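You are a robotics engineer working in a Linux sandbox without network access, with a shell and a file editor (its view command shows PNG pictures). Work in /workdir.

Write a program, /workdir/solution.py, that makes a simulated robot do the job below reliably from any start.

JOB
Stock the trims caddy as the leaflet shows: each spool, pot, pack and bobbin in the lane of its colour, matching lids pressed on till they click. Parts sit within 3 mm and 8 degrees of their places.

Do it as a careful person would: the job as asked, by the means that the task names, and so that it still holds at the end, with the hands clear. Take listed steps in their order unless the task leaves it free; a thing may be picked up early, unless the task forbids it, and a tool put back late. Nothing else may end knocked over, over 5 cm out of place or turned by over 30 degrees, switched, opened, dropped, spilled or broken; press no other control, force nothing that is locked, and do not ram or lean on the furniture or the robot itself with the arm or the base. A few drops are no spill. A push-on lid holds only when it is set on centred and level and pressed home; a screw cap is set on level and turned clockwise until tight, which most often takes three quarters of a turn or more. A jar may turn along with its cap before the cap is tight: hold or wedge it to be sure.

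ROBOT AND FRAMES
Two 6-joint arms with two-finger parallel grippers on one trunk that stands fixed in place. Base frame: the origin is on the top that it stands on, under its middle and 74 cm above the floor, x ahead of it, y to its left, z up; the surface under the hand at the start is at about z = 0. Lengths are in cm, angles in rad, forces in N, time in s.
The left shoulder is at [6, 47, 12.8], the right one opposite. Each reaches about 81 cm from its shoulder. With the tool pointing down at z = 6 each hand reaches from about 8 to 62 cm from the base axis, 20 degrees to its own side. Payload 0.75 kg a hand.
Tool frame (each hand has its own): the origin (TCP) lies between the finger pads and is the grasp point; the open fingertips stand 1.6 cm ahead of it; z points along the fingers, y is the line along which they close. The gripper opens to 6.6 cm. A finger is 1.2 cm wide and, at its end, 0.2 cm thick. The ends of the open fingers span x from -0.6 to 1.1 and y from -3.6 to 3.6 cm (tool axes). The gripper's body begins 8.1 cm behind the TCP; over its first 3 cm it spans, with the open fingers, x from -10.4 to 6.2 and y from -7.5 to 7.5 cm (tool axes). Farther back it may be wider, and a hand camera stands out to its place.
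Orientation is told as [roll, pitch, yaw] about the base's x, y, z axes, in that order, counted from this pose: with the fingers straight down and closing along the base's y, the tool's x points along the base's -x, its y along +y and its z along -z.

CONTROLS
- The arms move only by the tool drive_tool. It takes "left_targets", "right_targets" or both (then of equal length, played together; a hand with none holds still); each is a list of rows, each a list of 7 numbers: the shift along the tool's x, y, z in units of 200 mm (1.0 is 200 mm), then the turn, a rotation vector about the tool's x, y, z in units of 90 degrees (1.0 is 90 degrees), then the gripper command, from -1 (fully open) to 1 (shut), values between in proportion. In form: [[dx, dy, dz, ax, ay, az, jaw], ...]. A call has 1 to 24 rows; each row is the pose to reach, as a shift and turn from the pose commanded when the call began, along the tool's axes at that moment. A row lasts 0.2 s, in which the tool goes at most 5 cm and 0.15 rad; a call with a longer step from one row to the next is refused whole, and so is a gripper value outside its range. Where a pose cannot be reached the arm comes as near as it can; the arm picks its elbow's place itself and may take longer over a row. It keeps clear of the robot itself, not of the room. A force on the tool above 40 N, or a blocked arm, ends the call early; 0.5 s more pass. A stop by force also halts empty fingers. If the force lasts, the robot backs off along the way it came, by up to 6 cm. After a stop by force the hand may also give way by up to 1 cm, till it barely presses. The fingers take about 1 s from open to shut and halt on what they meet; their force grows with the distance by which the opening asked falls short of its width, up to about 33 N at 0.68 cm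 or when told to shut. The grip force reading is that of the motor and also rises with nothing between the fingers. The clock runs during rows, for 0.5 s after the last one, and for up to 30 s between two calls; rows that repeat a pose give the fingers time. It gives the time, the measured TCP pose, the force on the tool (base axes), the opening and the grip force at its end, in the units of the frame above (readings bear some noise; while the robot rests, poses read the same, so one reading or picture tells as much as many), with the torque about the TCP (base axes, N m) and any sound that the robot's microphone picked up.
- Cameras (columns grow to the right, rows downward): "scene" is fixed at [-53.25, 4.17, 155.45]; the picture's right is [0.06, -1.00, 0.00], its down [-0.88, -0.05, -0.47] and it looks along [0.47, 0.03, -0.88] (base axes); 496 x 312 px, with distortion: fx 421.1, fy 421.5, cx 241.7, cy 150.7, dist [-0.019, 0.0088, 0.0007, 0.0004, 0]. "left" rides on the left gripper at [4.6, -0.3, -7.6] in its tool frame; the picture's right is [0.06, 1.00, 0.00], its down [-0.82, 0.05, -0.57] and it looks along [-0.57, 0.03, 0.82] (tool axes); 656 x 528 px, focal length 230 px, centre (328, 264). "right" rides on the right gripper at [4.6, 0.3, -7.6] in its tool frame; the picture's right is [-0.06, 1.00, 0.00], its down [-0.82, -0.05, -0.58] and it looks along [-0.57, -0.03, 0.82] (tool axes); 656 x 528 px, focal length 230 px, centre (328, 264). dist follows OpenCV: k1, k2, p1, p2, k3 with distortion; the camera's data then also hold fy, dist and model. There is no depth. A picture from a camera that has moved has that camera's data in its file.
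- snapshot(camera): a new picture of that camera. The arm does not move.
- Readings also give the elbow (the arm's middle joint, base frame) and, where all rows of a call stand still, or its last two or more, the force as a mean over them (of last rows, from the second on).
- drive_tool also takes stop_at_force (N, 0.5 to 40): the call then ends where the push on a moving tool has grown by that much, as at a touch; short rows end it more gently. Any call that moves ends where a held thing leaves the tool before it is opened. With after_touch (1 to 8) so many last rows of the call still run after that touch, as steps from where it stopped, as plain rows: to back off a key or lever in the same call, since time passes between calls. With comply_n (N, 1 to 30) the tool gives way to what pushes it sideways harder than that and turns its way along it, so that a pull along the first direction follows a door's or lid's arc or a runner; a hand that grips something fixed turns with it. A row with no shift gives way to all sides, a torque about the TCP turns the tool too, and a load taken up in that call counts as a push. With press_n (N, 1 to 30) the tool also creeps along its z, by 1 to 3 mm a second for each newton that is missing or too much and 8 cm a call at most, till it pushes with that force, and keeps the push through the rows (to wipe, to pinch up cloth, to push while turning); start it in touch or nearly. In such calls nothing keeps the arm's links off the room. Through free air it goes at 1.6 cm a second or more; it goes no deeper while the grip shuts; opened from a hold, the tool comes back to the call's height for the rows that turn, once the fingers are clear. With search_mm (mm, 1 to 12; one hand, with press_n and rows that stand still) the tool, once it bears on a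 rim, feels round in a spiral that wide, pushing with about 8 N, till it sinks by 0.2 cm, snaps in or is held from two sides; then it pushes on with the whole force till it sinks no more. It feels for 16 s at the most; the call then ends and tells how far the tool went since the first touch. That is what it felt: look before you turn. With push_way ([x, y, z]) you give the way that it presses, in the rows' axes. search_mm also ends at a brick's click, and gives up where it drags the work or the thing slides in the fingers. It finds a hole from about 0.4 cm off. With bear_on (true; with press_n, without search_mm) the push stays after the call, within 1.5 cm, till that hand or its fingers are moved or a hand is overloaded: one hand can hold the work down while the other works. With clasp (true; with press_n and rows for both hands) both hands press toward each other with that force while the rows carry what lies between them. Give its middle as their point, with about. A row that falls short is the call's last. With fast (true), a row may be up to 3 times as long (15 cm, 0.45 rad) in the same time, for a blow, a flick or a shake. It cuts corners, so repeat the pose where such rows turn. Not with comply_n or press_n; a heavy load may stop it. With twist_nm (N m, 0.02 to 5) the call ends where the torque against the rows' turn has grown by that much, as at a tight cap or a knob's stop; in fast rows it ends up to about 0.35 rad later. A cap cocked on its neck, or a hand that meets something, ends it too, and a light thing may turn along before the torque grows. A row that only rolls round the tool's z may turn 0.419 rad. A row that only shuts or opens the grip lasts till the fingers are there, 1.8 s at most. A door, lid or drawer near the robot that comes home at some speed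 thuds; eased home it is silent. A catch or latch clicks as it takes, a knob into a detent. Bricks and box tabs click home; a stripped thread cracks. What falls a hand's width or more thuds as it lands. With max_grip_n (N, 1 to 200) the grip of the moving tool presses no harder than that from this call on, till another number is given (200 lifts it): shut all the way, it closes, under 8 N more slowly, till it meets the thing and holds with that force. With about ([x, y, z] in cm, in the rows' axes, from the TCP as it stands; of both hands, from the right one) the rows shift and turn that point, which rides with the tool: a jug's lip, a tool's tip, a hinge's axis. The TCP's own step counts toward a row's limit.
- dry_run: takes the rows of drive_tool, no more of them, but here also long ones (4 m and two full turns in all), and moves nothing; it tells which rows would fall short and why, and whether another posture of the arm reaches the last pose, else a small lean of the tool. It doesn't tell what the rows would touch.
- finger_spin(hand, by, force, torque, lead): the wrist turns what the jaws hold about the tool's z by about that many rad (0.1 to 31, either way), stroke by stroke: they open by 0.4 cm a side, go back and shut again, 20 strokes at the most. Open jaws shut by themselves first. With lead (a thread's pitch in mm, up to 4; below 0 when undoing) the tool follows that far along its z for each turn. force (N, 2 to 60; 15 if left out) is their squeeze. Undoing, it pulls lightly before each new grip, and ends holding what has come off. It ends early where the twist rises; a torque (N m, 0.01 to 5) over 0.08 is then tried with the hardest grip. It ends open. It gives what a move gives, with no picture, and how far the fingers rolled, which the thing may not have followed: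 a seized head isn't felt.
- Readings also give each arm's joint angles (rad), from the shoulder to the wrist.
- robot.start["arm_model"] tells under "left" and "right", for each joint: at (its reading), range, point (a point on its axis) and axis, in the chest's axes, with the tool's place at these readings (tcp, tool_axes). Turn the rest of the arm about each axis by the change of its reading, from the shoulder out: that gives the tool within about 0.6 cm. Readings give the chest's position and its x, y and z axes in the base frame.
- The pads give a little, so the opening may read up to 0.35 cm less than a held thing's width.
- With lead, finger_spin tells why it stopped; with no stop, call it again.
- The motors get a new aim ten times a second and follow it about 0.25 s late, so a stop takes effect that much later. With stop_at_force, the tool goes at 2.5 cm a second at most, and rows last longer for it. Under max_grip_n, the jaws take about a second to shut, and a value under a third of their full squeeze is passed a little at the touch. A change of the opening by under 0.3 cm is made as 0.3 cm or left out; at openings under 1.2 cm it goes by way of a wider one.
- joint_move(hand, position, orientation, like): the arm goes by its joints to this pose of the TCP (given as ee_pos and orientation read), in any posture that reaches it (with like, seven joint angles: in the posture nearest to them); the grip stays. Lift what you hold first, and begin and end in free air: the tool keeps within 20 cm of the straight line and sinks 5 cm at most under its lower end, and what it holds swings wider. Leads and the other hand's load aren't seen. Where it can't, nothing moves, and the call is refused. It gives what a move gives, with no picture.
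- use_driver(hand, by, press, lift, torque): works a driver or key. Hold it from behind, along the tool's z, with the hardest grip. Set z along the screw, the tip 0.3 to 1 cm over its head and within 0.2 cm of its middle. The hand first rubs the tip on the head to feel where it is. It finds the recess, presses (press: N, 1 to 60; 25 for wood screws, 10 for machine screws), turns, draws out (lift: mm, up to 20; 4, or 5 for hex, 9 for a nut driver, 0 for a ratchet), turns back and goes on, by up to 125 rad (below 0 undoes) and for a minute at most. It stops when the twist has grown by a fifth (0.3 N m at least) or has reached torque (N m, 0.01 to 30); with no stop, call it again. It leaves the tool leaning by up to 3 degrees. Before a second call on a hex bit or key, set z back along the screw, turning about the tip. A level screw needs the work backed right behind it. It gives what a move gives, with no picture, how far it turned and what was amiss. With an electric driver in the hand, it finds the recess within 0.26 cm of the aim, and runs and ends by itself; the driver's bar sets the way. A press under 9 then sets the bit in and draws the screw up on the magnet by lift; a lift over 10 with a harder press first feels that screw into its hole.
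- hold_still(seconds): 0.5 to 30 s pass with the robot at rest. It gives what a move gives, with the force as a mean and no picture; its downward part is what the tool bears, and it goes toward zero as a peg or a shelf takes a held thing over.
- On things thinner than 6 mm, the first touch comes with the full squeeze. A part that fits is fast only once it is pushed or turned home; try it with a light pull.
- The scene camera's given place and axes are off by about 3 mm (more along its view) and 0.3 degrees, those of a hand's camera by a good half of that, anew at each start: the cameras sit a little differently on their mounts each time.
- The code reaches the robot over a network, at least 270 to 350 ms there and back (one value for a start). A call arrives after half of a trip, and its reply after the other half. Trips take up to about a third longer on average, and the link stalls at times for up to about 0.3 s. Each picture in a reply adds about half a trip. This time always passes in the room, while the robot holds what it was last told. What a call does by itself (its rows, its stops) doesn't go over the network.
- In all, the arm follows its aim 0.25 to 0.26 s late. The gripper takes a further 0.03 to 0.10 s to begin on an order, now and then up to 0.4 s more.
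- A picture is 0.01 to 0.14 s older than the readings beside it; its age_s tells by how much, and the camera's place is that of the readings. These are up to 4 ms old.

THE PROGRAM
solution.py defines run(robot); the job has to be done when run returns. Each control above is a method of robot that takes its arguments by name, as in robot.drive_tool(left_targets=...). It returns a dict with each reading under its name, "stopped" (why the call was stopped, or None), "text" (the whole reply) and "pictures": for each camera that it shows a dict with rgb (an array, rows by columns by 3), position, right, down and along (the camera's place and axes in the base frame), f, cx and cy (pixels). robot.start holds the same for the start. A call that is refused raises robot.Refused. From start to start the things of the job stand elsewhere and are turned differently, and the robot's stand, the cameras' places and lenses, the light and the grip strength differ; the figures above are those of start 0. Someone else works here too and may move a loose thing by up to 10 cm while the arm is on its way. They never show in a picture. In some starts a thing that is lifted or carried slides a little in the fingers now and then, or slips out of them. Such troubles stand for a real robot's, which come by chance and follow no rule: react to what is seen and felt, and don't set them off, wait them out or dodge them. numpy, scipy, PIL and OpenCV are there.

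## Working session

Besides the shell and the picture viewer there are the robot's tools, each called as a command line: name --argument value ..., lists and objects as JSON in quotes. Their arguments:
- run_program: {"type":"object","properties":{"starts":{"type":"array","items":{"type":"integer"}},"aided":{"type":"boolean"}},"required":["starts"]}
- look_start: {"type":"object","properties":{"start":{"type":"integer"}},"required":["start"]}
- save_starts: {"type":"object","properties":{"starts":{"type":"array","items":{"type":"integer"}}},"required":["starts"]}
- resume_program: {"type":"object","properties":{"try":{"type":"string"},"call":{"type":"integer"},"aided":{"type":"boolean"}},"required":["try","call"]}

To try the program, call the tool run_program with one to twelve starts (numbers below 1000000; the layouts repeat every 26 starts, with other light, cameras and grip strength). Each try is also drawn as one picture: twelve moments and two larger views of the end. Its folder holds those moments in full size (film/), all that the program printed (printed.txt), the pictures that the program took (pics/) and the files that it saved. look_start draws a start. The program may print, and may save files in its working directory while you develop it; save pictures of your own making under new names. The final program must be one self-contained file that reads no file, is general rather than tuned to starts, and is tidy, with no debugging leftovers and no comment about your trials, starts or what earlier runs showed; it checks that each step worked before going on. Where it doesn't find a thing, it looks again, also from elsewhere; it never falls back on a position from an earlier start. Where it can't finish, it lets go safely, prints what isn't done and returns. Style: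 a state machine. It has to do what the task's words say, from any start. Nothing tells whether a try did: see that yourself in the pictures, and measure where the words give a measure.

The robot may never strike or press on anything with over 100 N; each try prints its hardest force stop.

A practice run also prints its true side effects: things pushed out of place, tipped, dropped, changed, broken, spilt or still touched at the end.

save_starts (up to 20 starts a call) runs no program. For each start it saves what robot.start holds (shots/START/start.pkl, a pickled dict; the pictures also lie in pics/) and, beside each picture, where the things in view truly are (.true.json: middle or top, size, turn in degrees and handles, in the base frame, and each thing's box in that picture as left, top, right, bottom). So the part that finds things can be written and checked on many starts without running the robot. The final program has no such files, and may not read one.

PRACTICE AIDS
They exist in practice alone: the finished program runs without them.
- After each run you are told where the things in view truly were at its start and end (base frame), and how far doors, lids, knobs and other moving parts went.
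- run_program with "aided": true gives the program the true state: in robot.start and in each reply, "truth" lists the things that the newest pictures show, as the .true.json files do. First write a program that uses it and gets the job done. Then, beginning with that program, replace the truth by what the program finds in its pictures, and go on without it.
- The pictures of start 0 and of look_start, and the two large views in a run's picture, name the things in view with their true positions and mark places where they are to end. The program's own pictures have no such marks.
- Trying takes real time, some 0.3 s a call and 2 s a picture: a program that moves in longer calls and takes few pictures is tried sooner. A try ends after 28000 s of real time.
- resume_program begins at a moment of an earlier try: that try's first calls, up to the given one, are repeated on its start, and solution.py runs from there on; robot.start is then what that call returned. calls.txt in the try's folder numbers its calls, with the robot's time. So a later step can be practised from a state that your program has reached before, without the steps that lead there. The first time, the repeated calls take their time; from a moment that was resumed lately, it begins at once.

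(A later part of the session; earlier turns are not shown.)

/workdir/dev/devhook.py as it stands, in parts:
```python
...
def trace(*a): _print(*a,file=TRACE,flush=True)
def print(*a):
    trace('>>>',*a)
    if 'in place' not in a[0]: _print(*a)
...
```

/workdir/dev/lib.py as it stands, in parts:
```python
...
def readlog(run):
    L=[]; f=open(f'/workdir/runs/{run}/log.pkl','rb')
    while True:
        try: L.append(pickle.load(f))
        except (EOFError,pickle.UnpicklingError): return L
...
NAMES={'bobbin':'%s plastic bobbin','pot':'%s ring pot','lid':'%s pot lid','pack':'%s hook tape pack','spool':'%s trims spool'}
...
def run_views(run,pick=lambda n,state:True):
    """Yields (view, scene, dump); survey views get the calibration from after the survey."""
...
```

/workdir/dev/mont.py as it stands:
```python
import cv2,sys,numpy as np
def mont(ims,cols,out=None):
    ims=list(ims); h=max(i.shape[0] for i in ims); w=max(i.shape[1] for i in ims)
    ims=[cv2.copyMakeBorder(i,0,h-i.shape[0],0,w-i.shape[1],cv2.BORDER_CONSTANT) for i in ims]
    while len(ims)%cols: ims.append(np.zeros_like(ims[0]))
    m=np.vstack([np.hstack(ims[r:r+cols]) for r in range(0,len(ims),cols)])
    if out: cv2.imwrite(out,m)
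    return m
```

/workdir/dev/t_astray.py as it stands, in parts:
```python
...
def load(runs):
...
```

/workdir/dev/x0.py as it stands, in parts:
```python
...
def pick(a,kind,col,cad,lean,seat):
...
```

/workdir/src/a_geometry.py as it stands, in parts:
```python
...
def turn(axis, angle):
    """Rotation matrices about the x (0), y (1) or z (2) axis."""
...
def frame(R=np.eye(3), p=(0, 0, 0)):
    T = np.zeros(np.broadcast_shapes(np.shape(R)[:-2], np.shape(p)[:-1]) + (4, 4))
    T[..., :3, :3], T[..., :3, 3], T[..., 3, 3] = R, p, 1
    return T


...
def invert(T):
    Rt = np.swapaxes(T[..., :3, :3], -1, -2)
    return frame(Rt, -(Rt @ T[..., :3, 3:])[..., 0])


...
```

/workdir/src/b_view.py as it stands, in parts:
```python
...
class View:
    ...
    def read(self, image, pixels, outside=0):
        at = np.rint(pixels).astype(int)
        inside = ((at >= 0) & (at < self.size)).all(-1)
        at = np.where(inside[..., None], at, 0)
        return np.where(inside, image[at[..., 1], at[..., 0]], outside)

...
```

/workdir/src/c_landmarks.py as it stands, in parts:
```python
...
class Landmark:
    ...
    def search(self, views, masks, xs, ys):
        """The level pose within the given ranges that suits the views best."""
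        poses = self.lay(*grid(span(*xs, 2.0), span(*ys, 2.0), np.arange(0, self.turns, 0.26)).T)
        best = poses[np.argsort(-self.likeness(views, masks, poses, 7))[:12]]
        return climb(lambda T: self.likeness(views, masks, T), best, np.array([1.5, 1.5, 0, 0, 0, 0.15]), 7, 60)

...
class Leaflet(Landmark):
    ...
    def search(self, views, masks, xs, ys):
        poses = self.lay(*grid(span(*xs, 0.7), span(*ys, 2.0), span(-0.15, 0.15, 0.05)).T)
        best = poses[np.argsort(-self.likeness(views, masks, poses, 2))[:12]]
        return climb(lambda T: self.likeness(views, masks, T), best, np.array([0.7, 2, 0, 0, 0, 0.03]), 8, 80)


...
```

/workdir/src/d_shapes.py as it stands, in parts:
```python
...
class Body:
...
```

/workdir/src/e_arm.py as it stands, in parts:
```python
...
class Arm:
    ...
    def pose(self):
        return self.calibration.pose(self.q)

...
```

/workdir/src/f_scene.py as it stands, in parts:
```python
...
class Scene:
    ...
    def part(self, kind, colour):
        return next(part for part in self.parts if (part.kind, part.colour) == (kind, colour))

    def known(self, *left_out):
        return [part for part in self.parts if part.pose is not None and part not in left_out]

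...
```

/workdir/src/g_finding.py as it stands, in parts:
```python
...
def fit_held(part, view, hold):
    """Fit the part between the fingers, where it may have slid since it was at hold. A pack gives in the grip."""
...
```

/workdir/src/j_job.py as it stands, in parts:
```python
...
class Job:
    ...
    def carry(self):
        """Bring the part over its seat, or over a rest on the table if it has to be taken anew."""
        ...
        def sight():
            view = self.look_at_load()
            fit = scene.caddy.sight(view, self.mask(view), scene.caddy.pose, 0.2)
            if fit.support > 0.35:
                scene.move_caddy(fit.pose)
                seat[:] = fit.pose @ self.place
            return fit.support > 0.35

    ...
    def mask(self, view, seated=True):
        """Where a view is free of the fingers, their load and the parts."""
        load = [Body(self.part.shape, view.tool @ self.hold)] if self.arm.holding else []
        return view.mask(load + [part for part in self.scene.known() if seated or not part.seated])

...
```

```bash
cd /workdir; cat dev/lib.py; cat dev/devhook.py; cat dev/ed.py; ls runs/027_start108/pics | grep png | tail -12; tail -45 runs/027_start108/calls.txt | tr '\n' ';'
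```

```text
import glob,sys,pickle,time,os
sys.path.insert(0,'/workdir/dev')
for _f in sorted(glob.glob(os.environ.get('SRC','/workdir/src')+'/*.py')): exec(compile(open(_f).read(),_f,'exec'))
from mont import mont
np.set_printoptions(suppress=True,linewidth=170,precision=2)
def ori2R(o): return Rotation.from_euler('xyz',o).as_matrix()@DOWNWARD
class FakeArm:
    def __init__(s,side): s.side=side; s.calibration=Calibration(side); s.mount=None
    def take(s,r,pic):
        T=frame(ori2R(r[s.side+'_orientation']),r[s.side+'_ee_pos']); s.q=arm_joints(SHOULDERS[s.side],T); s.gap=r[s.side+'_finger_gap']
        if s.mount is None:
            U,_,V=np.linalg.svd(np.array([pic['right'],pic['down'],pic['along']]).T); s.mount=invert(T)@frame(U@V,pic['position'])
def load_views(run):
    L=[e for e in pickle.load(open(f'/workdir/runs/{run}/log.pkl','rb')) if 'pic' in e]; arms={s:FakeArm(s) for s in SHOULDERS}; V=[]
    for s in arms:
        P=[e['pic']['rgb'] for e in L if e['side']==s][:2]
        if P: arms[s].table_colour=table_colour(P)
    for e in L:
        a=arms[e['side']]; a.take(e['r'],e['pic']); v=View(a,e['pic']); v.tag=e['tag']; v.truth=e.get('truth'); V.append(v)
    return arms,V
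PAL=np.array([[160,160,160],[0,0,0],[200,100,255],[80,200,80],[0,140,200],[255,0,0]],np.uint8)
def bgr(v,k=1,gamma=1):
    im=np.ascontiguousarray(v.rgb[...,::-1])
    if gamma!=1: im=(255*(im/255.)**gamma).astype(np.uint8)
    return cv2.resize(im,None,fx=k,fy=k,interpolation=cv2.INTER_CUBIC) if k!=1 else im
def dots(im,v,X,k=1,col=(0,255,0),r=0):
    u,d=v.project(X)
    for a in u[d>1]:
        if abs(a).max()<3000: cv2.circle(im,tuple(np.rint((a+.5)*k-.5).astype(int).tolist()),r,col,-1)
    return im
def readlog(run):
    L=[]; f=open(f'/workdir/runs/{run}/log.pkl','rb')
    while True:
        try: L.append(pickle.load(f))
        except (EOFError,pickle.UnpicklingError): return L
def getpic(run,e):
    side=e['args']['camera']; p=dict(e['r']['pictures'][side]); 
    if p['rgb'] is None:
        im=cv2.imread(f"/workdir/runs/{run}/pics/{e['n']:03d}_{side}.png"); p['rgb']=None if im is None else np.ascontiguousarray(im[...,::-1])
    else: p['rgb']=cv2.imdecode(np.frombuffer(p['rgb'],np.uint8),1)
    return side,p
def noted(run,tags):
    """(note, view) pairs for notes that follow a snapshot"""
    out=[]
    for e in readlog(run):
        if e['kind']=='start' or e['kind']=='drive_tool': last=e['r']
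        if e['kind']=='snapshot': snap,at=e,last
        if e['kind']=='note' and e['tag'] in tags:
            side,p=getpic(run,snap)
            if p['rgb'] is None: continue
            a=FakeArm(side); a.mount=e['mount']; a.calibration=Calibration(side,e['cal']); a.table_colour=e['colour']; a.take(at,p); out.append((e,View(a,p)))
    return out
def draw(v,shape,pose,k=4,size=130,gamma=.8):
    im=bgr(v,k,gamma); P,_=shape.outline(carry(invert(pose),v.eye[None])[0]); dots(im,v,carry(pose,P),k,(0,255,0),1 if k>3 else 0)
    c=np.clip(v.project(pose[:3,3])[0],size//2,v.size-size//2).astype(int); return im[(c[1]-size//2)*k:(c[1]+size//2)*k,(c[0]-size//2)*k:(c[0]+size//2)*k]
def commands(run):
    out=[]; C={}
    for e in readlog(run):
        r=e.get('r')
        rd=lambda s: frame(ori2R(r[s+'_orientation']),r[s+'_ee_pos'])
        if e['kind']=='start':
            for s in SHOULDERS: C[s]=rd(s)
        if e['kind']=='joint_move': C[e['args']['hand']]=frame(ori2R(e['args']['orientation']),e['args']['position'])
        if e['kind']=='drive_tool':
            s='left' if 'left_targets' in e['args'] else 'right'; row=np.array(e['args'][s+'_targets'][-1]); C[s]=C[s]@nudge(np.r_[row[:3]*20,row[3:6]*np.pi/2])
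            if r['stopped']: C[s]=rd(s)
            out.append(dict(side=s,n=e['n'],qc=arm_joints(SHOULDERS[s],C[s]),q=arm_joints(SHOULDERS[s],rd(s)),C=C[s],T=rd(s),r=r,args=e['args']))
    return out
NAMES={'bobbin':'%s plastic bobbin','pot':'%s ring pot','lid':'%s pot lid','pack':'%s hook tape pack','spool':'%s trims spool'}
def load_cal(s):
    arms,V=load_views('010_start%d'%s); C=pickle.load(open('/workdir/dev/cal%d.pkl'%s,'rb'))
    for k,a in arms.items(): a.calibration=Calibration(k,C['cal'][k][0]); a.mount=C['cal'][k][1]
    for v in V: v.locate()
    cad=Caddy(); cad.pose=C['cad']; boards=[Board(),Board()]
    for b,p in zip(boards,C['boards']): b.pose=p
    c=C['truth']['trims caddy']; W=cad.pose@invert(frame(turn(2,np.radians(c['yaw'])),c['centre'][:2]+[1.8]))
    T={(k,col):(carry(W,np.array([C['truth'][n%col]['centre']]))[0],C['truth'][n%col]) for k,n in NAMES.items() for col in COLOURS if n%col in C['truth']}
    return arms,V,cad,boards,T
def load_scene(s):
    arms,V,cad,boards,T=load_cal(s); sc=Scene.__new__(Scene); sc.caddy=cad; sc.boards=boards; sc.parts=[Part(k,c) for k in KINDS for c in COLOURS]; sc.arms=[]
    for side in('right','left'):
        a=Arm.__new__(Arm); a.side=side; a.shoulder=SHOULDERS[side]; a.calibration=arms[side].calibration; a.mount=arms[side].mount; a.opening=OPEN; a.gap=OPEN
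        a.q=a.command=a.calibration.joints(frame(aim(0),(32,42*np.sign(a.shoulder[1]),22))); sc.arms.append(a)
    vs=[v for v in V if v.tag!='start']
    for v in vs:
        for b in STAND: v.blank(v.clear,carry(b.pose,b.shape.skin))
    sc.leaflet=Leaflet(); sc.leaflet.pose=sc.leaflet.search(vs,[v.mask() for v in vs],(40,62),(-18,18)); sc.cloth=Heap(vs)
    return sc,vs,T
class Shell: pass
def restore(d,cloth=None):
    """A Scene from a dump."""
    sc=Scene.__new__(Scene); sc.arms=[]
    for side in('right','left'):
        a=Arm.__new__(Arm); a.side=side; a.shoulder=SHOULDERS[side]; o,a.mount,a.table_colour,a.q,a.gap=d['arms'][side]; a.calibration=Calibration(side,o); a.command=a.q; a.opening=OPEN; a.sag=np.zeros(6); sc.arms.append(a)
    sc.parts=[Part(k,c) for k in KINDS for c in COLOURS]
    for p,(P,s) in zip(sc.parts,d['parts']): p.pose,p.seated=P,s
    sc.caddy=Caddy(); sc.caddy.pose=d['caddy']; sc.boards=[]
    for P in d['boards']: b=Board(); b.pose=P; sc.boards.append(b)
    sc.leaflet=Leaflet(); sc.leaflet.pose=d['leaflet']; sc.cloth=None
    if cloth: sc.cloth=Heap.__new__(Heap); sc.cloth.__dict__.update(cloth)
    return sc
def run_views(run,pick=lambda n,state:True):
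    """Yields (view, scene, dump); survey views get the calibration from after the survey."""
    L=readlog(run); after=next((e for e in L if e.get('tag')=='state' and e['state']=='choose'),None); cloth=next((e['cloth'] for e in L if e.get('tag')=='cloth'),None); state=None
    for e in L:
        if e['kind']=='snapshot': snap=e
        if e.get('tag')=='state': state=e['state']
        if e.get('tag')=='view' and pick(e['n'],state):
            d=dict(e,state=state)
            if state=='survey' and after: d.update({k:after[k] for k in('caddy','boards','leaflet','parts')},arms={s:after['arms'][s][:3]+e['arms'][s][3:] for s in SHOULDERS})
            sc=restore(d,cloth); side,p=getpic(run,snap); a=sc.arms[side=='left']; a.picture=lambda:p
            v=sc.look(a); v.n=e['n']; v.truth={t['name']:t for t in snap['r'].get('truth') or []}; v.run=run
            v.part=None if d['part'] is None else sc.parts[d['part']]
            v.load=[Body(v.part.shape,v.tool@d['hold'])] if d['hold'] is not None and v.part and state in('carry','insert','press','set_down','grasp') else []
            yield v,sc,d
def one_view(run,n): return next(run_views(run,lambda k,s:k==n))
def held_view(h):
    v=View.__new__(View); v.__dict__.update(h['view'])
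    for k in('rgb','kinds','clear'): setattr(v,k,cv2.imdecode(getattr(v,k),cv2.IMREAD_UNCHANGED))
    return v
def held_err(h,pose):
    """z error in mm, tilt estimate and true tilt, xy error"""
    t=h['t']
    if not t: return None
    c=carry(h['W'],np.array([t['centre']]))[0]; s=np.degrees(slant(pose)); tt=t['tilt']
    return (pose[:3,3]-c)*10,min(s,180-s),min(tt,180-tt)
def jac(sh,q):
    T=arm_chain(sh,q)[2]; J=np.zeros((6,6))
    for i in range(6):
        d=np.zeros(6); d[i]=1e-5; T2=arm_chain(sh,q+d)[2]; s=step_between(T,T2)/1e-5
        J[:3,i]=T[:3,:3]@s[:3]/100; J[3:,i]=T[:3,:3]@s[3:]
    return J
def seat_groups(runs):
    for run in runs:
        for g in pickle.load(open(f'/workdir/dev/seat/{run}.pkl','rb')):
            g['views']=[held_view(dict(view=v)) for v in g['views']]; yield g,restore(g['dump'])
import pickle,time,os,traceback
np.set_printoptions(suppress=True,linewidth=170,precision=2)
_print=print
TRACE=open('trace.txt','w') if os.path.basename(os.getcwd())[:3].isdigit() else open('/dev/null','w')
def trace(*a): _print(*a,file=TRACE,flush=True)
def print(*a):
    trace('>>>',*a)
    if 'in place' not in a[0]: _print(*a)
class Rec:
    def __init__(s,robot):
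        s.robot=robot; s.start=robot.start; s.Refused=robot.Refused; s.last={k:v for k,v in robot.start.items() if k!='pictures'}; s.n=0; s.truth={}; s.npic=0
        s.f=open('log.pkl','wb'); s.put(dict(kind='start',r=robot.start)); globals()['REC']=s; s.see(robot.start)
    def see(s,r):
        for t in r.get('truth') or []: s.truth[t['name']]=dict(t,n=s.n)
    def put(s,e): pickle.dump(e,s.f); s.f.flush()
    def note(s,**k): s.put(dict(kind='note',n=s.n,**k))
    def save(s): s.f.close()
    def __getattr__(s,name):
        def call(**k):
            r=getattr(s.robot,name)(**k); s.n+=1; s.see(r)
            if name!='snapshot': s.last=r
            e=dict(r); e.pop('text',None)
            if r.get('stopped') or r.get('heard'): trace('   #%d'%s.n,name,r.get('stopped'),r.get('heard'))
            if name=='snapshot': e['pictures']={c:{a:(cv2.imencode('.jpg',b,[cv2.IMWRITE_JPEG_QUALITY,97,cv2.IMWRITE_JPEG_SAMPLING_FACTOR,cv2.IMWRITE_JPEG_SAMPLING_FACTOR_444])[1].tobytes() if a=='rgb' else b) for a,b in p.items()} for c,p in r['pictures'].items()}
            s.put(dict(kind=name,n=s.n,args=k,r=e)); return r
        return call
_NAMES={'bobbin':'%s plastic bobbin','pot':'%s ring pot','lid':'%s pot lid','pack':'%s hook tape pack','spool':'%s trims spool'}
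def _true(part):
    t=REC.truth.get(_NAMES[part.kind]%part.colour); c=REC.truth.get('trims caddy')
    if not t or not c: return ''
    e=carry(invert(frame(turn(2,np.radians(c['yaw'])),c['centre'][:2]+[1.8])@part.seat),np.array([t['centre']]))[0]
    return 'true %s %s|%d'%('seat' if np.hypot(*e[:2])<2 else 'at',e.round(1) if np.hypot(*e[:2])<2 else t['centre'],t['tilt'])
def _dump(job):
    sc=job.scene
    return dict(arms={a.side:(a.calibration.offsets,a.mount,a.table_colour,a.q,a.gap) for a in sc.arms},caddy=sc.caddy.pose,boards=[b.pose for b in sc.boards],leaflet=sc.leaflet.pose,parts=[(p.pose,p.seated) for p in sc.parts],part=job.part and sc.parts.index(job.part),hold=job.hold,place=job.place,arm=job.arm.side)
def _wrap_state(name):
    f=getattr(Job,name)
    def g(self):
        globals()['JOB']=self; REC.note(tag='state',state=name,**_dump(self))
        trace('[%d %.0fs] %s'%(REC.n,REC.last['t'],name),self.part.name if self.part and name in('approach','seek','press') else '',_true(self.part) if self.part and name in('approach','release','choose','seek','press') else '')
        try: r=f(self)
        except Setback: raise
        except Exception: trace(traceback.format_exc()); raise
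        if name=='survey' and self.scene.cloth: REC.note(tag='cloth',cloth=self.scene.cloth.__dict__)
        return r
    setattr(Job,name,g)
for _n in('wake','survey','choose','seek','approach','grasp','carry','set_down','insert','press','release','find_caddy','inspect','recover','finish'):
    if hasattr(Job,_n): _wrap_state(_n)
def _wrap(name,after,owner=None):
    f=getattr(owner,name) if owner else globals()[name]
    def g(*a,**k):
        r=f(*a,**k); after(r,*a,**k); return r
    if owner: setattr(owner,name,g)
    else: globals()[name]=g
_mm=np.array([10,10,10,57.3,57.3,57.3])
_wrap('look',lambda v,sc,a:(setattr(v,'n',REC.n),REC.note(tag='view',**_dump(JOB))),Scene)
_wrap('track',lambda f,sc,p,v:trace('   track #%d %.2f/%d'%(v[-1].n,f.support,f.count),(step_between(p.pose,f.pose)*_mm).round(1)))
_wrap('fit_held',lambda f,p,v,h:trace('   held #%d %.2f/%d'%(v.n,f.support,f.count),(step_between(v.tool@h,f.pose)*_mm).round(1),_true(p)))
_wrap('is_seated',lambda r,sc,p,v:trace('   seated? %s %s'%(p.name,[w.n for w in v]),r,_true(p)))
_wrap('sight',lambda f,l,v,m,P,d:trace('   %s #%d %.2f/%d'%(type(l).__name__,v.n,f.support,f.count),(step_between(P,f.pose)*_mm).round(1)),Landmark)
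_wrap('plan_move',lambda m,sc,p:m and trace('   plan',m.arm.side,'cost %.1f lean %.0f'%(m.cost,180-np.degrees(slant(m.tool(p.pose)))),'grip',m.grip.poses[0][:3,3],'%.0f'%(180-np.degrees(slant(m.grip.poses[0]))),'rest',None if m.rest is None else (m.rest[:3,3].round(),round(np.degrees(slant(m.rest))))))
_wrap('identify',lambda r,sc,ps,c,s:r and trace('   found',r[0].name,'%.2f'%r[1].support,r[1].pose[:3,3],'%.0f'%np.degrees(slant(r[1].pose)),_true(r[0])))
_wrap('rummage',lambda r,sc,p,v:trace('   rummage',len(v),p.pose is not None and (p.pose[:3,3].round(1),round(np.degrees(slant(p.pose)))),_true(p)))
_wrap('fit_mount',lambda m,v:trace('   mount',m[:3,3]))
def _slid(r,a,T,speed=1.5,**k):
    if speed<=.5: trace('      slide #%d z %.2f'%(REC.n,T[2,3]),((a.pose-T)[:3,3]*10).round(1),a.force,'gap',a.gap)
_wrap('slide',_slid,Arm)
_wrap('feel',lambda r,a:trace('      feel',a.pose[:3,3],a.force),Arm)
_push,_play=Arm.push,Arm.play
def _pushed(a,F):
    z=a.pose[2,3]; P=a.pose
    def play(path,*x,**k): _play(a,path,*x,**k); trace('      push #%d'%REC.n,((a.pose-P)[:3,3]*10).round(1),a.force,a.clicked)
    trace('      PUSH',F,a.force); a.play=play
    try: _push(a,F)
    finally: del a.play
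Arm.push=_pushed
def sub(f,a,b,n=1):
    f='/workdir/src/'+f if '/' not in f else f
    s=open(f).read(); assert s.count(a)>=1,(f,a); open(f,'w').write(s.replace(a,b) if n==0 else s.replace(a,b,n))
def block(f,start,end,new):
    """Replace from the line that begins with start up to (not including) the one that begins with end."""
    f='/workdir/src/'+f if '/' not in f else f
    s=open(f).read(); a=s.index(start); b=s.index(end,a+1) if end else len(s); open(f,'w').write(s[:a]+new+s[b:])
402_left.png
404_left.png
407_left.png
409_left.png
411_left.png
413_left.png
419_left.png
421_left.png
423_left.png
430_left.png
433_left.png
440_left.png
354 684.4 s drive_tool;355 684.8 s snapshot;356 686.8 s drive_tool;357 687.1 s snapshot;358 690.3 s drive_tool;359 690.6 s snapshot;360 696.3 s drive_tool;361 696.6 s snapshot;362 699.3 s drive_tool;363 699.5 s snapshot;364 705.1 s drive_tool;365 705.4 s snapshot;366 707.8 s drive_tool;367 708.1 s snapshot;368 710.2 s drive_tool;369 712.0 s drive_tool;370 713.7 s drive_tool;371 715.9 s drive_tool;372 717.8 s drive_tool;373 718.1 s snapshot;374 721.6 s drive_tool;375 722.0 s snapshot;376 724.9 s drive_tool;377 725.2 s snapshot;378 727.4 s drive_tool;379 730.1 s drive_tool;380 731.7 s drive_tool;381 733.5 s drive_tool;382 735.4 s drive_tool;383 735.7 s snapshot;384 738.6 s drive_tool;385 740.2 s drive_tool;386 740.5 s snapshot;387 744.5 s drive_tool;388 746.2 s drive_tool;389 747.8 s drive_tool;390 750.7 s drive_tool;391 752.5 s drive_tool;392 754.3 s drive_tool;393 754.6 s snapshot;394 756.9 s drive_tool;395 767.9 s drive_tool;396 769.5 s drive_tool;397 771.3 s drive_tool;398 776.1 s drive_tool;
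```

```bash
cd /workdir; cat src/d_shapes.py; sed -n 1,145p src/f_scene.py; grep -n "^def \|^class " src/g_finding.py src/b_view.py src/c_landmarks.py
```

```text
# ---------------------------------------------------------------- the shapes of things

class Block:
    """A box, centred on its frame."""

    def __init__(self, *half):
        self.half = np.array(half, float)
        self.corners = box_corners(-self.half, self.half)
        pairs = [(a, b) for a in self.corners for b in self.corners if (a < b).sum() == 1 and (a <= b).all()]
        self.skin = np.vstack([segment(a, b, max(0.5, self.half.max() / 6))[:, :3] for a, b in pairs])
        self.edges = np.vstack([segment(a, b, max(0.17, self.half.max() / 20), 0.15 * self.half.min())
                                for a, b in pairs])

    @cached_property
    def facets(self):
        """Small patches that tile its surface: middle, normal and area of each."""
        patches = []
        for axis, sign in product(range(3), (-1, 1)):
            cuts = [cells(-half, half, 0.55) for half in self.half]
            cuts[axis] = [sign * self.half[axis]]
            points = grid(*cuts)
            area = 4 * self.half.prod() / self.half[axis] / len(points)
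            patches.append(np.c_[points, np.tile([*sign * np.eye(3)[axis], area], (len(points), 1))])
        return np.vstack(patches)

    def distance(self, points):
        beyond = abs(points) - self.half
        return np.linalg.norm(np.maximum(beyond, 0), axis=-1) + np.minimum(beyond.max(-1), 0)

    def outline(self, eye):
        """Its silhouette, and the creases between faces that both show well."""
        points = self.edges[:, :3]
        facing = (abs(points) > self.half - 1e-6) * np.sign(points) * unit(eye - points)
        shown = ((facing > 0).sum(1) == 1) | ((facing > 0.06).sum(1) == 2)
        return points[shown], self.edges[shown, 3:]


class Round:
    """A stack of cylinders (radius, bottom, top) about its frame's z axis, with the rims (radius, z) that show."""

    def __init__(self, sections, rims=()):
        self.sections = np.array(sections, float)
        radius, height = self.sections[:, 0].max(), self.sections[:, 2].max()
        self.half = np.array([radius, radius, height])
        self.corners = np.vstack([circle(0, 0, z, radius, 16)[:, :3] for z in (-height, height)])
        self.skin = np.vstack([circle(0, 0, z, radius, 20)[:, :3] for z in span(-height, height, 0.7)])
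        self.edges = np.vstack([np.zeros((0, 6))] + [circle(0, 0, z, r, int(16 + 22 * r)) for r, z in rims])

    @cached_property
    def facets(self):
        radius, _, height = self.half
        area = np.pi * radius * (2 * radius + 4 * height) / 190
        ends, sides = round(np.pi * radius ** 2 / area), round(4 * np.pi * radius * height / area)
        order = np.arange(ends + sides) + 0.5
        spokes = turn(2, order * np.pi * (3 - 5 ** 0.5))[:, :, 0]
        disc = spokes[:ends] * radius * np.sqrt(order[:ends, None] / ends)
        wall = spokes[:sides] * radius + UP * height * (2 * order[:sides, None] / sides - 1)
        points = np.vstack([disc + height * UP, disc - height * UP, wall])
        normals = np.vstack([np.tile(UP, (ends, 1)), np.tile(-UP, (ends, 1)), spokes[:sides]])
        return np.c_[points, normals, np.full(len(points), area)]

    def distance(self, points):
        out, up = np.hypot(points[..., 0], points[..., 1]) - self.half[0], abs(points[..., 2]) - self.half[2]
        return np.hypot(np.maximum(out, 0), np.maximum(up, 0)) + np.minimum(np.maximum(out, up), 0)

    def outline(self, eye):
        edges, away = [self.edges], np.hypot(*eye[:2])
        for radius, bottom, top in self.sections:
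            if top - bottom > 0.7 and away > radius:
                for angle in np.arctan2(eye[1], eye[0]) + np.arccos(radius / away) * np.array([-1, 1]):
                    x, y = radius * np.cos(angle), radius * np.sin(angle)
                    edges.append(segment((x, y, bottom), (x, y, top), 0.22, 0.2))
        edges = np.vstack(edges)
        points, rays = edges[:, :3], eye - edges[:, :3]
        nearest = -(points * rays)[:, :2].sum(1) / ((rays[:, :2] ** 2).sum(1) + 1e-9)
        climb_rate = np.where(abs(rays[:, 2]) < 1e-6, 1e-6, rays[:, 2])
        hidden = np.zeros(len(edges), bool)
        for radius, bottom, top in self.sections:
            enter, leave = np.sort([(z - points[:, 2]) / climb_rate for z in (bottom + 0.003, top - 0.003)], 0)
            closest = points + rays * np.clip(nearest, np.maximum(enter, 0), leave)[:, None]
            hidden |= (leave > 0) & (np.hypot(closest[:, 0], closest[:, 1]) < radius - 0.003)
        return points[~hidden], edges[~hidden, 3:]


class Cap(Round):
    """A round thing that is hollow from below, up to a ceiling whose rim (radius, z) shows through the opening."""

    def __init__(self, sections, rims, ceiling):
        super().__init__(sections, rims + [(ceiling[0], sections[0][1])])
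        self.bore, self.ceiling = ceiling[0], circle(0, 0, ceiling[1], ceiling[0], 56)

    def outline(self, eye):
        points, tangents = super().outline(eye)
        if eye[2] > -self.half[2] - 0.1:
            return points, tangents
        rays = eye - self.ceiling[:, :3]
        exits = self.ceiling[:, :3] - rays * (self.half[2] + self.ceiling[:, 2:3]) / rays[:, 2:]
        shown = self.ceiling[np.hypot(exits[:, 0], exits[:, 1]) < self.bore]
        return np.vstack([points, shown[:, :3]]), np.vstack([tangents, shown[:, 3:]])


def rod(radius, length):
    return Round([(radius, -length / 2, length / 2)])


SHAPES = {
    "bobbin": Round([(1.325, -0.5, 0.5)], [(1.325, 0.5), (1.325, -0.45), (0.32, 0.5), (0.32, -0.5)]),
    "pot": Round([(1.99, -1.65, 1.0), (1.79, 1.0, 1.65)],
                 [(1.99, -1.62), (1.99, 1.0), (1.79, 1.01), (1.79, 1.65), (1.565, 1.65)]),
    "lid": Cap([(2.048, -0.52, 0.37), (1.96, 0.37, 0.52)], [(2.048, -0.52), (2.048, 0.37), (1.96, 0.52)], (1.81, 0.2)),
    "pack": Block(2.58, 0.785, 2.09),
    "spool": Round([(1.775, -2.9, -2.75), (1.705, -2.75, 2.75), (1.775, 2.75, 2.9)],
                   [(1.775, 2.9), (1.775, -2.82), (0.4, 2.9), (0.4, -2.9)]),
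}


@dataclass(eq=False)
class Body:
    shape: object
    pose: np.ndarray

    def distance(self, points):
        return self.shape.distance((points - self.pose[:3, 3]) @ self.pose[:3, :3])

    def skin(self):
        return carry(self.pose, self.shape.skin)


def standing(shape, base):
    return Body(shape, base @ shift(z=shape.half[2]))


def link(start, end, radius):
    along = unit(end - start)
    across = unit(np.cross(along, (0.1, 1, 0.01)))
    axes = np.c_[across, np.cross(along, across), along]
    return Body(rod(radius, np.linalg.norm(end - start) + radius), frame(axes, (start + end) / 2))


# ---------------------------------------------------------------- what is known of the table

KINDS = ("bobbin", "pot", "lid", "pack", "spool")
# For each kind: its place along the lane, its middle's height over the caddy and how deep its foot goes in.
SEATS = {"bobbin": (PIN_Y, 0.5, PIN_HEIGHT), "pot": (RING_Y, 1.65, RING_HEIGHT), "lid": (RING_Y, 3.1, 0.72),
         "pack": (SLOT_Y, 2.09, SLOT_HEIGHT), "spool": (PEG_Y, 2.9, PEG_HEIGHT)}
FITTINGS = ((PIN_Y, rod(PIN_RADIUS, PIN_HEIGHT)), (RING_Y, rod(RING_OUTER, RING_HEIGHT)),
            (SLOT_Y, Block(*SLOT_OUTER, SLOT_HEIGHT / 2)), (PEG_Y, rod(PEG_RADIUS, PEG_HEIGHT)))
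TRAY, BOARD, SHEET = Block(*CADDY_HALF, CADDY_TOP / 2), Block(*BOARD_HALF, BOARD_TOP / 2), Block(1.0, 21.0, 14.9)
STAND = [standing(rod(4.8, 10), shift()), standing(rod(3.0, 50), shift())] + [
    standing(shape, shift(*shoulder[:2])) for shoulder in SHOULDERS.values() for shape in (rod(11, 2.5), rod(6.8, 17))]
TABLE_XS, TABLE_HALF_WIDTH, WALL_BEHIND_LEAFLET = (3, 63), 69.5, 19


class Part(Body):
    """One of the things to stock. Its pose is None while it is not known where it is."""

    def __init__(self, kind, colour):
        super().__init__(SHAPES[kind], None)
        self.kind, self.colour, self.name = kind, colour, f"{colour} {kind}"
        self.seat, self.depth = shift(LANES[colour], *SEATS[kind][:2]), SEATS[kind][2]
        self.seated, self.clicked, self.last_seen = False, False, None
        self.setbacks = self.searches = self.transfers = self.presses = 0
        self.failed_grasps = []

    @property
    def done(self):
        return self.seated and (self.clicked or self.kind != "lid")

    def lose(self):
        self.pose, self.last_seen, self.seated, self.searches = None, self.pose[:3, 3], False, 0


class Heap:
    """The cloth: a mound that rises from the patch of table that looks mauve from every side.

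    It is soft, so distances into it count for less.
    """

    shape = None

    def __init__(self, views):
        xs, ys, zs = span(0, 70, 1), span(-80, 80, 1), span(0, 14, 1)
        points = grid(xs, ys, [0.5])
        mauve, seen = np.zeros(len(points)), np.zeros(len(points))
        for view in views:
            dull = np.uint8((view.kinds == PINK) & (vividness(view.rgb) < 0.21))
            dull = cv2.morphologyEx(cv2.medianBlur(dull, 7), cv2.MORPH_CLOSE, np.ones((9, 9), np.uint8))
            pixels, depth = view.project(points)
            telling = (view.read(view.mask() & (dull | (view.kinds != BLACK)), pixels) > 0) & (depth > 3)
            seen += telling
            mauve += telling & (view.read(dull, pixels) > 0)
        patch = binary_closing(((mauve >= 2) & (mauve > 0.7 * seen)).reshape(len(xs), len(ys)), iterations=2)
        pieces = label(patch)[0]
        patch = binary_fill_holes(patch & (np.bincount(pieces.ravel())[pieces] > 70))
        full = patch[..., None] & (zs <= np.minimum(1.4 * distance_transform_edt(patch) - 0.5, 8)[..., None])
        self.origin = np.array([xs[0], ys[0], 0])
        self.cells, self.field = np.array([[0, 0, -50.0]]), np.full(full.shape, 10.0)
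        if full.any():
            outside = distance_transform_edt(~full) - distance_transform_edt(full) + full - 0.5
            self.cells, self.field = grid(xs, ys, zs)[full.ravel()], np.maximum(outside, 0.45 + 0.4 * outside)

    def skin(self):
        return self.cells

    def distance(self, points):
        places = np.moveaxis(np.atleast_2d(points - self.origin), -1, 0)
        return map_coordinates(self.field, places, order=1, cval=10)


class Scene:
    def __init__(self, robot):
        self.arms = [Arm(robot, side) for side in ("right", "left")]
        self.parts = [Part(kind, colour) for kind in KINDS for colour in COLOURS]
        self.caddy, self.boards, self.leaflet, self.cloth = Caddy(), [], Leaflet(), None

    def look(self, arm):
        view = View(arm, arm.picture())
        for body in STAND + arm.links()[:1] + self.other(arm).links():
            view.blank(view.clear, body.skin())
        return view

    def other(self, arm):
        return self.arms[1 - self.arms.index(arm)]

    def part(self, kind, colour):
        return next(part for part in self.parts if (part.kind, part.colour) == (kind, colour))

    def known(self, *left_out):
        return [part for part in self.parts if part.pose is not None and part not in left_out]

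    def before(self, view, pose, *left_out):
        """The parts that are nearer to a view's camera than a pose is."""
        return [part for part in self.known(*left_out) if distance(part.pose, view.pose) < distance(pose, view.pose)]

    def sides(self):
        """The table's right and left edge; close ones until the leaflet at its middle has been seen."""
        if self.leaflet.pose is None:
            return np.array([-58.0, 58.0])
        return self.leaflet.pose[1, 3] + TABLE_HALF_WIDTH * np.array([-1, 1])

    def sheet(self):
        if self.leaflet.pose is None:
            return []
        return [standing(SHEET, self.leaflet.pose @ frame(turn(1, Leaflet.lean)) @ shift(SHEET.half[0]))]

    def slabs(self):
        marks = [(self.caddy, TRAY)] + [(board, BOARD) for board in self.boards]
        return [Body(shape, mark.pose @ shift(z=-shape.half[2])) for mark, shape in marks if mark.pose is not None]

    def obstacles(self, *left_out):
        walls = [Body(Block(80, 5, 60), shift(30, y + 5 * np.sign(y), 50)) for y in self.sides()]
        bodies = STAND + walls + self.slabs() + self.sheet() + self.known(*left_out)
        if self.caddy.pose is not None:
            bodies += [standing(shape, self.caddy.pose @ shift(x, y)) for x in LANES.values() for y, shape in FITTINGS]
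        if self.leaflet.pose is not None:
            bodies += [self.cloth, standing(Block(9.7, 21, 0.2), self.leaflet.pose @ shift(9.7)),
                       Body(Block(5, 80, 60), self.leaflet.pose @ shift(WALL_BEHIND_LEAFLET + 5, 0, 50))]
        return bodies

    def floor(self, points):
        """The height of the surface under each point."""
        height = np.zeros(points.shape[:-1])
        for slab in self.slabs():
            inside = (abs((points - slab.pose[:3, 3]) @ slab.pose[:3, :2]) < slab.shape.half[:2]).all(-1)
            height = np.maximum(height, inside * 2 * slab.shape.half[2])
        return height

    def gap_under(self, shape, poses):
        points = carry(poses, shape.corners)
        return (points[..., 2] - self.floor(points)).min(-1)

    def rest(self, shape, poses):
        """The poses, let down on to the surface under them."""
        return frame(p=-self.gap_under(shape, poses)[..., None] * UP) @ poses

    def move_caddy(self, pose):
        """Take note of where the caddy now stands, with what it holds."""
        level = self.caddy.lay(*pose[:2, 3], heading(pose))
        for part in self.known():
            if part.seated:
                part.pose = level @ invert(self.caddy.pose) @ part.pose
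        self.caddy.pose = level
src/g_finding.py:11:def smooth_level(level, usable):
src/g_finding.py:22:class Clues:
src/g_finding.py:81:def edginess(view, mask, shape, poses):
src/g_finding.py:91:def sights(clues):
src/g_finding.py:95:def best_clues(clues, point, count):
src/g_finding.py:100:def spots(clues, xs, ys):
src/g_finding.py:122:def attitudes(kind, count=8):
src/g_finding.py:132:def match(scene, kind, clues, poses, reach, tilt):
src/g_finding.py:144:def sharpen(kind, views, masks, pose, spread=(0.3, 0.3, 0.3, 0.12, 0.12, 0.12), anchor=None):
src/g_finding.py:150:def label_is_over(views, masks, pose):
src/g_finding.py:166:def plain_face_is_over(kind, views, masks, pose):
src/g_finding.py:192:def right_way_up(kind, views, masks, pose):
src/g_finding.py:201:def levelled(scene, part, pose):
src/g_finding.py:210:def identify(scene, parts, clues, spot):
src/g_finding.py:230:def rummage(scene, part, views, count=30000):
src/g_finding.py:271:def find(scene, views, xs, ys):
src/g_finding.py:300:def track(scene, part, views):
src/g_finding.py:309:def has_gone(scene, part, views):
src/g_finding.py:319:def fit_held(part, view, hold):
src/g_finding.py:347:def is_seated(scene, part, views):
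src/b_view.py:16:def on_finger(points, gap, sign):
src/b_view.py:20:def table_colour(pictures):
src/b_view.py:34:def classify(rgb):
src/b_view.py:46:def vividness(rgb):
src/b_view.py:51:class View:
src/b_view.py:118:class Fit:
src/b_view.py:125:def edge_offsets(view, pixels, normals, reach, channel):
src/b_view.py:146:def fit_outline(outline, views, masks, pose, spread, reaches, channel=None, slack=0.0, anchor=None):
src/b_view.py:195:def segment(start, end, step, trim=0.0):
src/b_view.py:204:def rectangle(x, y, z, half_x, half_y, step):
src/b_view.py:209:def circle(x, y, z, radius, count):
src/b_view.py:215:def reverse(edges):
src/b_view.py:219:def box_corners(low, high):
src/b_view.py:223:def fit_mount(views):
src/b_view.py:238:def climb(score, poses, spread, rounds=10, crowd=120):
src/c_landmarks.py:16:class Landmark:
src/c_landmarks.py:59:class Board(Landmark):
src/c_landmarks.py:71:class Caddy(Landmark):
src/c_landmarks.py:125:class Leaflet(Landmark):
src/c_landmarks.py:150:class Sighting:
src/c_landmarks.py:164:def calibrate(sightings):
```

```bash
cd /workdir; sed -n 319,346p src/g_finding.py; sed -n 125,193p src/b_view.py; sed -n 1,14p src/c_landmarks.py; cat > dev/t_pack.py <<'EOF'
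"""Pack insertions in aided runs: true offset when lined up, what was believed, and pecks needed."""
import glob,re,sys
for f in sorted(glob.glob('/workdir/runs/02[2-9]_*/trace.txt')):
    L=open(f).read().split('\n'); part=None; out={}
    for i,l in enumerate(L):
        m=re.search(r'\] approach (\w+ \w+)',l)
        if m: part=m[1]
        if part and part.endswith('pack'):
            if '] insert' in l: out.setdefault(part,[]).append('|')
            m=re.search(r'held #\d+ ([\d.]+)/\d+ .* true seat \[(.*)\]\|(\d+)',l)
            if m and part in out:
                e=[float(x) for x in m[2].split()]
                if 2<e[2]<4.6: out[part].append('%+.0f,%+.0f'%(e[0]*10,e[1]*10))
                elif e[2]<2 and (e[2]>0.25 or int(m[3])>5): out[part].append('(z%.1f t%s)'%(e[2],m[3]))
            if 'feel' in l: out[part].append('F')
    print(f.split('/')[-2],'  '.join(p[0]+' '+' '.join(v[1:]) for p,v in out.items()))
EOF
python dev/t_pack.py
```

```text
def fit_held(part, view, hold):
    """Fit the part between the fingers, where it may have slid since it was at hold. A pack gives in the grip."""
    anchor, pinch = view.tool @ hold, view.tool @ shift(FINGER_MIDDLE, 0, 1.2)
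    masks, across, squeezed = [view.mask()], hold[1, :3], np.eye(3)
    if part.kind == "pack":
        width = 2 * part.shape.half[abs(across).argmax()]
        squeezed -= np.outer(across, across) * max(0, 1 - (view.gap + 0.05) / width)

    def outline(eye):
        points, tangents = part.shape.outline(eye)
        return points @ squeezed, tangents

    def fit(start, sigmas):
        spread = covariance(anchor, pinch, sigmas)
        return fit_outline(outline, [view], masks, start, spread, (7, 5, 3, 2, 2), anchor=anchor)

    def merit(slid):
        step = step_between(anchor, slid.pose)
        return slid.support - 0.02 - 0.08 * np.linalg.norm(step[:3]) - 0.4 * np.linalg.norm(step[3:])

    firm = fit(anchor, (0.15, 0.08, 0.15, 0.02, 0.02, 0.02))
    slides = np.random.default_rng(0).standard_normal((36, 4)) * (0.2, 0.2, 0.3, 0.12) + (0, 0, 0.2, 0)
    starts = [shift(z=-drop) @ pinch @ frame(turn(1, swing), (x, 0, z)) @ invert(pinch) @ anchor
              for x, z, drop, swing in slides]
    slid = max((fit(start, (0.6, 0.08, 0.6, 0.03, 0.15, 0.03)) for start in starts), key=merit)
    return slid if merit(slid) > firm.support else firm


def edge_offsets(view, pixels, normals, reach, channel):
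    """How far along each normal the likeliest edge lies, and how clear it is (0 to 1)."""
    steps = np.arange(-np.ceil(reach) - 2, np.ceil(reach) + 2.01, 0.5)
    spots = pixels[:, None] + steps[:, None] * normals[:, None]
    across = (normals[:, ::-1] * (1, -1))[:, None]
    lines = [cv2.remap(view.rgb, (spots + k * across).astype(np.float32), None, cv2.INTER_CUBIC,
                       borderMode=cv2.BORDER_REPLICATE).astype(np.float32) for k in (-1.5, 0, 1.5)]
    profile = sum(lines) / 3
    slope = 2 * gaussian_filter1d(profile, 1.2, axis=1, order=1)
    skew = gaussian_filter1d(lines[2] - lines[0], 1.2, axis=1) / 3
    strength = np.sqrt((slope ** 2).mean(2)) if channel is None else np.maximum(-slope @ np.float32(channel), 0)
    doubt = (2.0 + 0.03 * profile.mean(2)) ** 2 + 6 * (skew ** 2).mean(2) * (channel is None)
    clarity = (strength ** 2 / (strength ** 2 + doubt))[:, 1:-1]
    before, here, after = strength[:, :-2], strength[:, 1:-1], strength[:, 2:]
    peak = (here > before) & (here >= after) & (abs(steps[1:-1]) <= reach)
    offsets = steps[1:-1] + 0.25 * (after - before) / np.maximum(2 * here - before - after, 1e-6)
    merit = np.where(peak, clarity * here ** 0.3 * np.exp(-(steps[1:-1] / reach) ** 2), 0)
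    best = np.arange(len(pixels)), merit.argmax(1)
    return np.where(peak[best], offsets[best], 0), np.where(peak[best], clarity[best], 0)


def fit_outline(outline, views, masks, pose, spread, reaches, channel=None, slack=0.0, anchor=None):
    """Move a model until its edges lie on those in the views.

    outline(eye) gives edge points and tangents in the model's frame; seen from the eye, the model lies to
    the left of each tangent. spread is the uncertainty of the anchor pose, slack that of each view's place.
    """
    anchor = pose if anchor is None else anchor
    prior = np.diag(np.asarray(spread, float) ** -2) if np.ndim(spread) == 1 else np.linalg.inv(spread)
    drifts = np.zeros((len(views), 2))
    size = 6 + drifts.size
    for reach in reaches:
        rows, offsets, clarities, lengths = [np.zeros((0, size))], [[]], [[]], [[]]
        for index, (view, mask) in enumerate(zip(views, masks)):
            points, tangents = outline(carry(invert(pose), view.eye[None])[0])
            to_camera = invert(view.pose) @ pose
            pixels, depth = view.project(carry(pose, points))
            scale = view.focal / np.maximum(depth, 0.3)
            pixels += drifts[index] * scale[:, None]
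            seen = (depth > 1.5) & (view.read(mask, pixels) > 0)
            if not seen.any():
                continue
            points, pixels, scale = points[seen], pixels[seen], scale[seen, None]
            slopes = (pixels - view.centre) / view.focal
            along = tangents[seen] @ to_camera[:3, :3].T
            along = along[:, :2] - slopes * along[:, 2:]
            normals = unit(along)[:, ::-1] * (-1, 1)
            offset, clarity = edge_offsets(view, pixels, normals, reach, channel)
            clarity *= view.read(mask, pixels + offset[:, None] * normals)
            pull = np.c_[normals, -(normals * slopes).sum(1)] * scale @ to_camera[:3, :3]
            row = np.zeros((len(points), size))
            row[:, :3], row[:, 3:6] = pull, np.cross(points, pull)
            row[:, 6 + 2 * index:8 + 2 * index] = normals * scale
            length = np.minimum(1.25 * np.linalg.norm(along, axis=1), 1)
            rows.append(row), offsets.append(offset), clarities.append(clarity * length), lengths.append(length)
        rows, offsets, clarities, lengths = map(np.concatenate, (rows, offsets, clarities, lengths))
        stiffness = np.eye(size) / max(slack, 1e-4) ** 2
        stiffness[:6, :6] = prior
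        back = stiffness @ np.r_[step_between(pose, anchor), -drifts.ravel()]
        step = np.zeros(size)
        for width in (0.6 * reach, 0.35 * reach, 0.25 * reach):
            weights = clarities / (1 + ((offsets - rows @ step) / max(width, 0.45)) ** 2) ** 2
            normal = rows.T @ (rows * weights[:, None]) / max(1.0, 0.3 * reach) ** 2
            step = np.linalg.solve(normal + stiffness, rows.T @ (weights * offsets) / max(1.0, 0.3 * reach) ** 2 + back)
        pose = pose @ nudge(step[:6])
        drifts += step[6:].reshape(-1, 2)
    hits = clarities * np.exp(-((offsets - rows @ step) / 1.0) ** 2)
    return Fit(pose, normal[:6, :6], hits.sum() / max(lengths.sum(), 1), lengths.sum())



# ---------------------------------------------------------------- the caddy and the boards

COLOURS = ("black", "pink", "white")
LANES = {"black": -8.2, "pink": 0.0, "white": 8.2}
COLOUR_KINDS = {"black": BLACK, "pink": PINK, "white": GREY}
CADDY_HALF, CADDY_TOP, LANE_HALF = np.array([12.5, 10.5]), 1.8, np.array([3.41, 10.1])
PIN_Y, PIN_HEIGHT, PIN_RADIUS = -8.4, 1.6, 0.26
PEG_Y, PEG_HEIGHT, PEG_RADIUS = 7.5, 4.0, 0.35
RING_Y, RING_HEIGHT, RING_INNER, RING_OUTER = 0.8, 1.04, 2.04, 2.455
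SLOT_Y, SLOT_HEIGHT, SLOT_INNER, SLOT_OUTER = -4.6, 1.32, np.array([2.665, 0.865]), np.array([3.095, 1.29])
BOARD_HALF, BOARD_TOP = np.array([13.5, 11.0]), 0.8

022_start54 b +2,+1 (z0.6 t17) +1,+0 (z0.7 t17) +0,+2 (z0.7 t18) +1,+0 (z0.7 t18) | +1,+1 -4,+1  p -1,+0
022_start58 b +1,+1  p +1,+1  w +1,-0
022_start60 b +0,-2 (z0.6 t17) (z0.7 t16) +0,-2  p -1,+1 +1,+10 F  w +2,+1
023_start52 b -1,-2  p +0,-0  w +1,-1
023_start53 b -1,+2  p +2,+0  w +0,+2
023_start55 b +2,-1  p -0,-0  w -0,-3 (z0.3 t0)
023_start56 b -0,+1  p +4,-1  w +1,+2
023_start59 b -1,+1  p +1,+1  w -0,+2
023_start61 b +3,+0  p +1,+1
023_start63 b +1,+0 +2,-1 F  p +2,+0  w -4,+2
023_start65 b -1,+2  p -1,+1 -2,+2  w -3,+1
023_start67 b -1,-1  p -0,-0  w -0,-0 -2,-1 F
023_start69 b -1,-0  p +0,-1  w -1,+1
023_start72 b -0,+1 +3,+2 F  p -1,+1 +1,+1 F  w -0,-2 (z0.3 t0)
023_start73 b -1,+0  p -0,-0 -0,+2  w +1,-0
024_start61 b +1,-1  p +1,-0  w -0,-2
024_start62 b -0,+2  p -2,+1 (z0.8 t13) -1,+1 F +2,+2 F +3,+2 | +0,+1  w +3,-1 +2,+0 F
024_start64 b +1,-0  p -2,+0  w -1,-1
024_start66 b +1,+1  p +1,-1 +1,-1 F  w +1,+1
024_start68 b +0,-1  p +1,-2  w +0,-0
024_start70 b -0,+1  p -1,-0  w -1,-1
024_start71 b -1,+1 -0,-0  p +3,-1  w -0,-1
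024_start73 b +0,-1  p -0,+1  w -0,+1 -0,+2
024_start74 b +1,+0  p +1,+2 (z0.5 t1)  w +2,-1
024_start75 b -2,-4  p +1,-0 -1,+1  w -0,-1
024_start76 b -1,+0  p +2,+2  w -1,+1
024_start77 b -0,+1  p +1,+2  w -0,-0
025_start55 b -1,+4  p -1,-2 -0,-0  w +1,+0 -0,-2
025_start56 b -0,+0 (z0.6 t14) -1,-1 F  p +3,+0 +2,+1 F (z0.9 t14) +3,+0 (z0.3 t4) | +2,+2 (z1.1 t8) +4,+1 (z0.9 t13) -0,+1 (z0.6 t17) -2,-0 F  w -0,+0
025_start69 b -1,-0  p +1,-0  w -0,-1
025_start75 b +1,+3  p -2,-0  w -2,+1
025_start78 b +0,-1  p -0,-3  w +0,+1 (z0.3 t0)
025_start79 b -1,-1  p -0,+1  w +0,+1
025_start80 b +1,+1  p +1,-1 +1,-1 F (z0.7 t18) +4,-2  w +1,-1
025_start81 b -2,+3  p -1,-1 -0,+1 F  w +1,-1 -0,-1 F
025_start82 b +2,+1  p +2,+1 +2,-1 F (z0.7 t18) | +1,-0  w +1,-0 -1,+1
025_start83 b -1,-2  p -0,+0  w +1,-1 +0,-2 (z0.5 t11) -3,-3 F
025_start84 b -0,-1  p -2,-0 +0,-0  w -2,+2
025_start85 b +1,-2  p +1,+1  w -0,+0
```

```bash
cd /workdir; cat > dev/t_pack2.py <<'EOF'
"""Believed and true offsets of held packs over their slots."""
from lib import *
rows=[]
for path in sorted(glob.glob('/workdir/runs/02[3-5]_*/log.pkl')):
    run=path.split('/')[-2]
    L=readlog(run); state=None; want=set()
    for e in L:
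        if e.get('tag')=='state': state=e['state']
        if e.get('tag')=='view' and state=='insert' and e['part'] in (9,10,11): want.add(e['n'])
    for v,sc,d in run_views(run,lambda n,s:n in want):
        p=v.part; t=v.truth.get(NAMES['pack']%p.colour); c=v.truth.get('trims caddy')
        if not t or not c: continue
        f=fit_held(p,v,d['hold']); g=sc.caddy.sight(v,v.mask([Body(p.shape,f.pose)]+sc.known()),sc.caddy.pose,0.2)
        B=invert(g.pose@p.seat)@f.pose
        E=carry(invert(frame(turn(2,np.radians(c['yaw'])),c['centre'][:2]+[1.8])@p.seat),np.array([t['centre']]))[0]
        Tl=invert(g.pose)@v.tool
        rows.append(dict(run=run,n=v.n,colour=p.colour,B=B,E=E,t=t,c=c,tool=Tl,hold=invert(v.tool)@f.pose,sup=f.support,gap=v.gap))
pickle.dump(rows,open('/tmp/packrows.pkl','wb'))
EOF
cd dev; time python t_pack2.py; python - <<'EOF'
import pickle,numpy as np
np.set_printoptions(suppress=True,precision=1,linewidth=170)
R=pickle.load(open('/tmp/packrows.pkl','rb')); print(R[0]['t'],R[0]['c'])
for name,pick in(('axis1',lambda r:r['gap']<2),('axis0',lambda r:r['gap']>2)):
  for col in('black','pink','white'):
    S=[r for r in R if r['E'][2]>2 and r['t']['tilt']<4 and pick(r) and r['colour']==col]
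    if not S: continue
    # errors in the tool's horizontal axes
    def tl(r,e):
        X=r['tool'][:3,0].copy(); X[2]=0; X/=np.linalg.norm(X); return np.array([e@X,e@np.cross([0,0,1],X),e[2]])*10
    est=np.array([tl(r,r['E']-r['B'][:3,3]) for r in S]); mot=np.array([tl(r,r['B'][:3,3]-[0,0,3.62]) for r in S])
    print(name,col,len(S),'true-believed mean',est.mean(0),'sd',est.std(0),' believed offset mean',mot.mean(0),'sd',mot.std(0))
    for r,e in zip(S,est):
        if np.hypot(*e[:2])>1.6: print('     ',r['run'],r['n'],e,'sup %.2f'%r['sup'],'tilt true',r['t']['tilt'],'believed %.1f'%np.degrees(np.arccos(abs(r['B'][2,2]))))
EOF
```

```text
{'name': 'black hook tape pack', 'centre': [16.7, 6.3, 7.6], 'size': [5.2, 1.6, 4.2], 'yaw': -3.0, 'tilt': 0, 'foot_top_z': [5.5, 9.7]} {'name': 'trims caddy', 'centre': [25.2, 10.7, 2.9], 'size': [25.0, 21.0, 5.8], 'yaw': -3.0, 'tilt': 0, 'foot_top_z': [0.0, 5.8]}
axis1 black 29 true-believed mean [ 0.2 -0.1  0.8] sd [0.5 0.5 0.3]  believed offset mean [-0.5  0.  -0.5] sd [1.2 1.1 1.1]
axis1 pink 36 true-believed mean [ 0.  -0.1  0.3] sd [0.5 0.5 0.3]  believed offset mean [-0.6  0.1 -0.3] sd [1.1 0.9 1.5]
axis1 white 26 true-believed mean [ 0.1 -0.2  0.6] sd [0.4 0.5 0.6]  believed offset mean [-0.   0.3 -1.3] sd [1.6 1.2 2.6]
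axis0 black 11 true-believed mean [0.2 0.1 1.3] sd [0.6 0.5 0.6]  believed offset mean [-1.3 -0.2  0.5] sd [0.9 0.9 1.7]
axis0 pink 12 true-believed mean [-0.1 -0.2  0.4] sd [0.5 0.7 0.8]  believed offset mean [-0.5 -0.2  0.1] sd [1.  0.8 1.5]
      023_start65 351 [-0.5 -1.5 -0.5] sup 0.65 tilt true 0 believed 0.7
axis0 white 17 true-believed mean [-0.  -0.1  0.9] sd [0.5 0.6 0.6]  believed offset mean [-0.5 -0.5 -1.4] sd [1.1 0.6 1.9]
      023_start65 382 [ 1.  -1.4  1.1] sup 0.73 tilt true 1 believed 1.0
real	1m5.332s
user	1m3.937s
sys	0m1.479s
```

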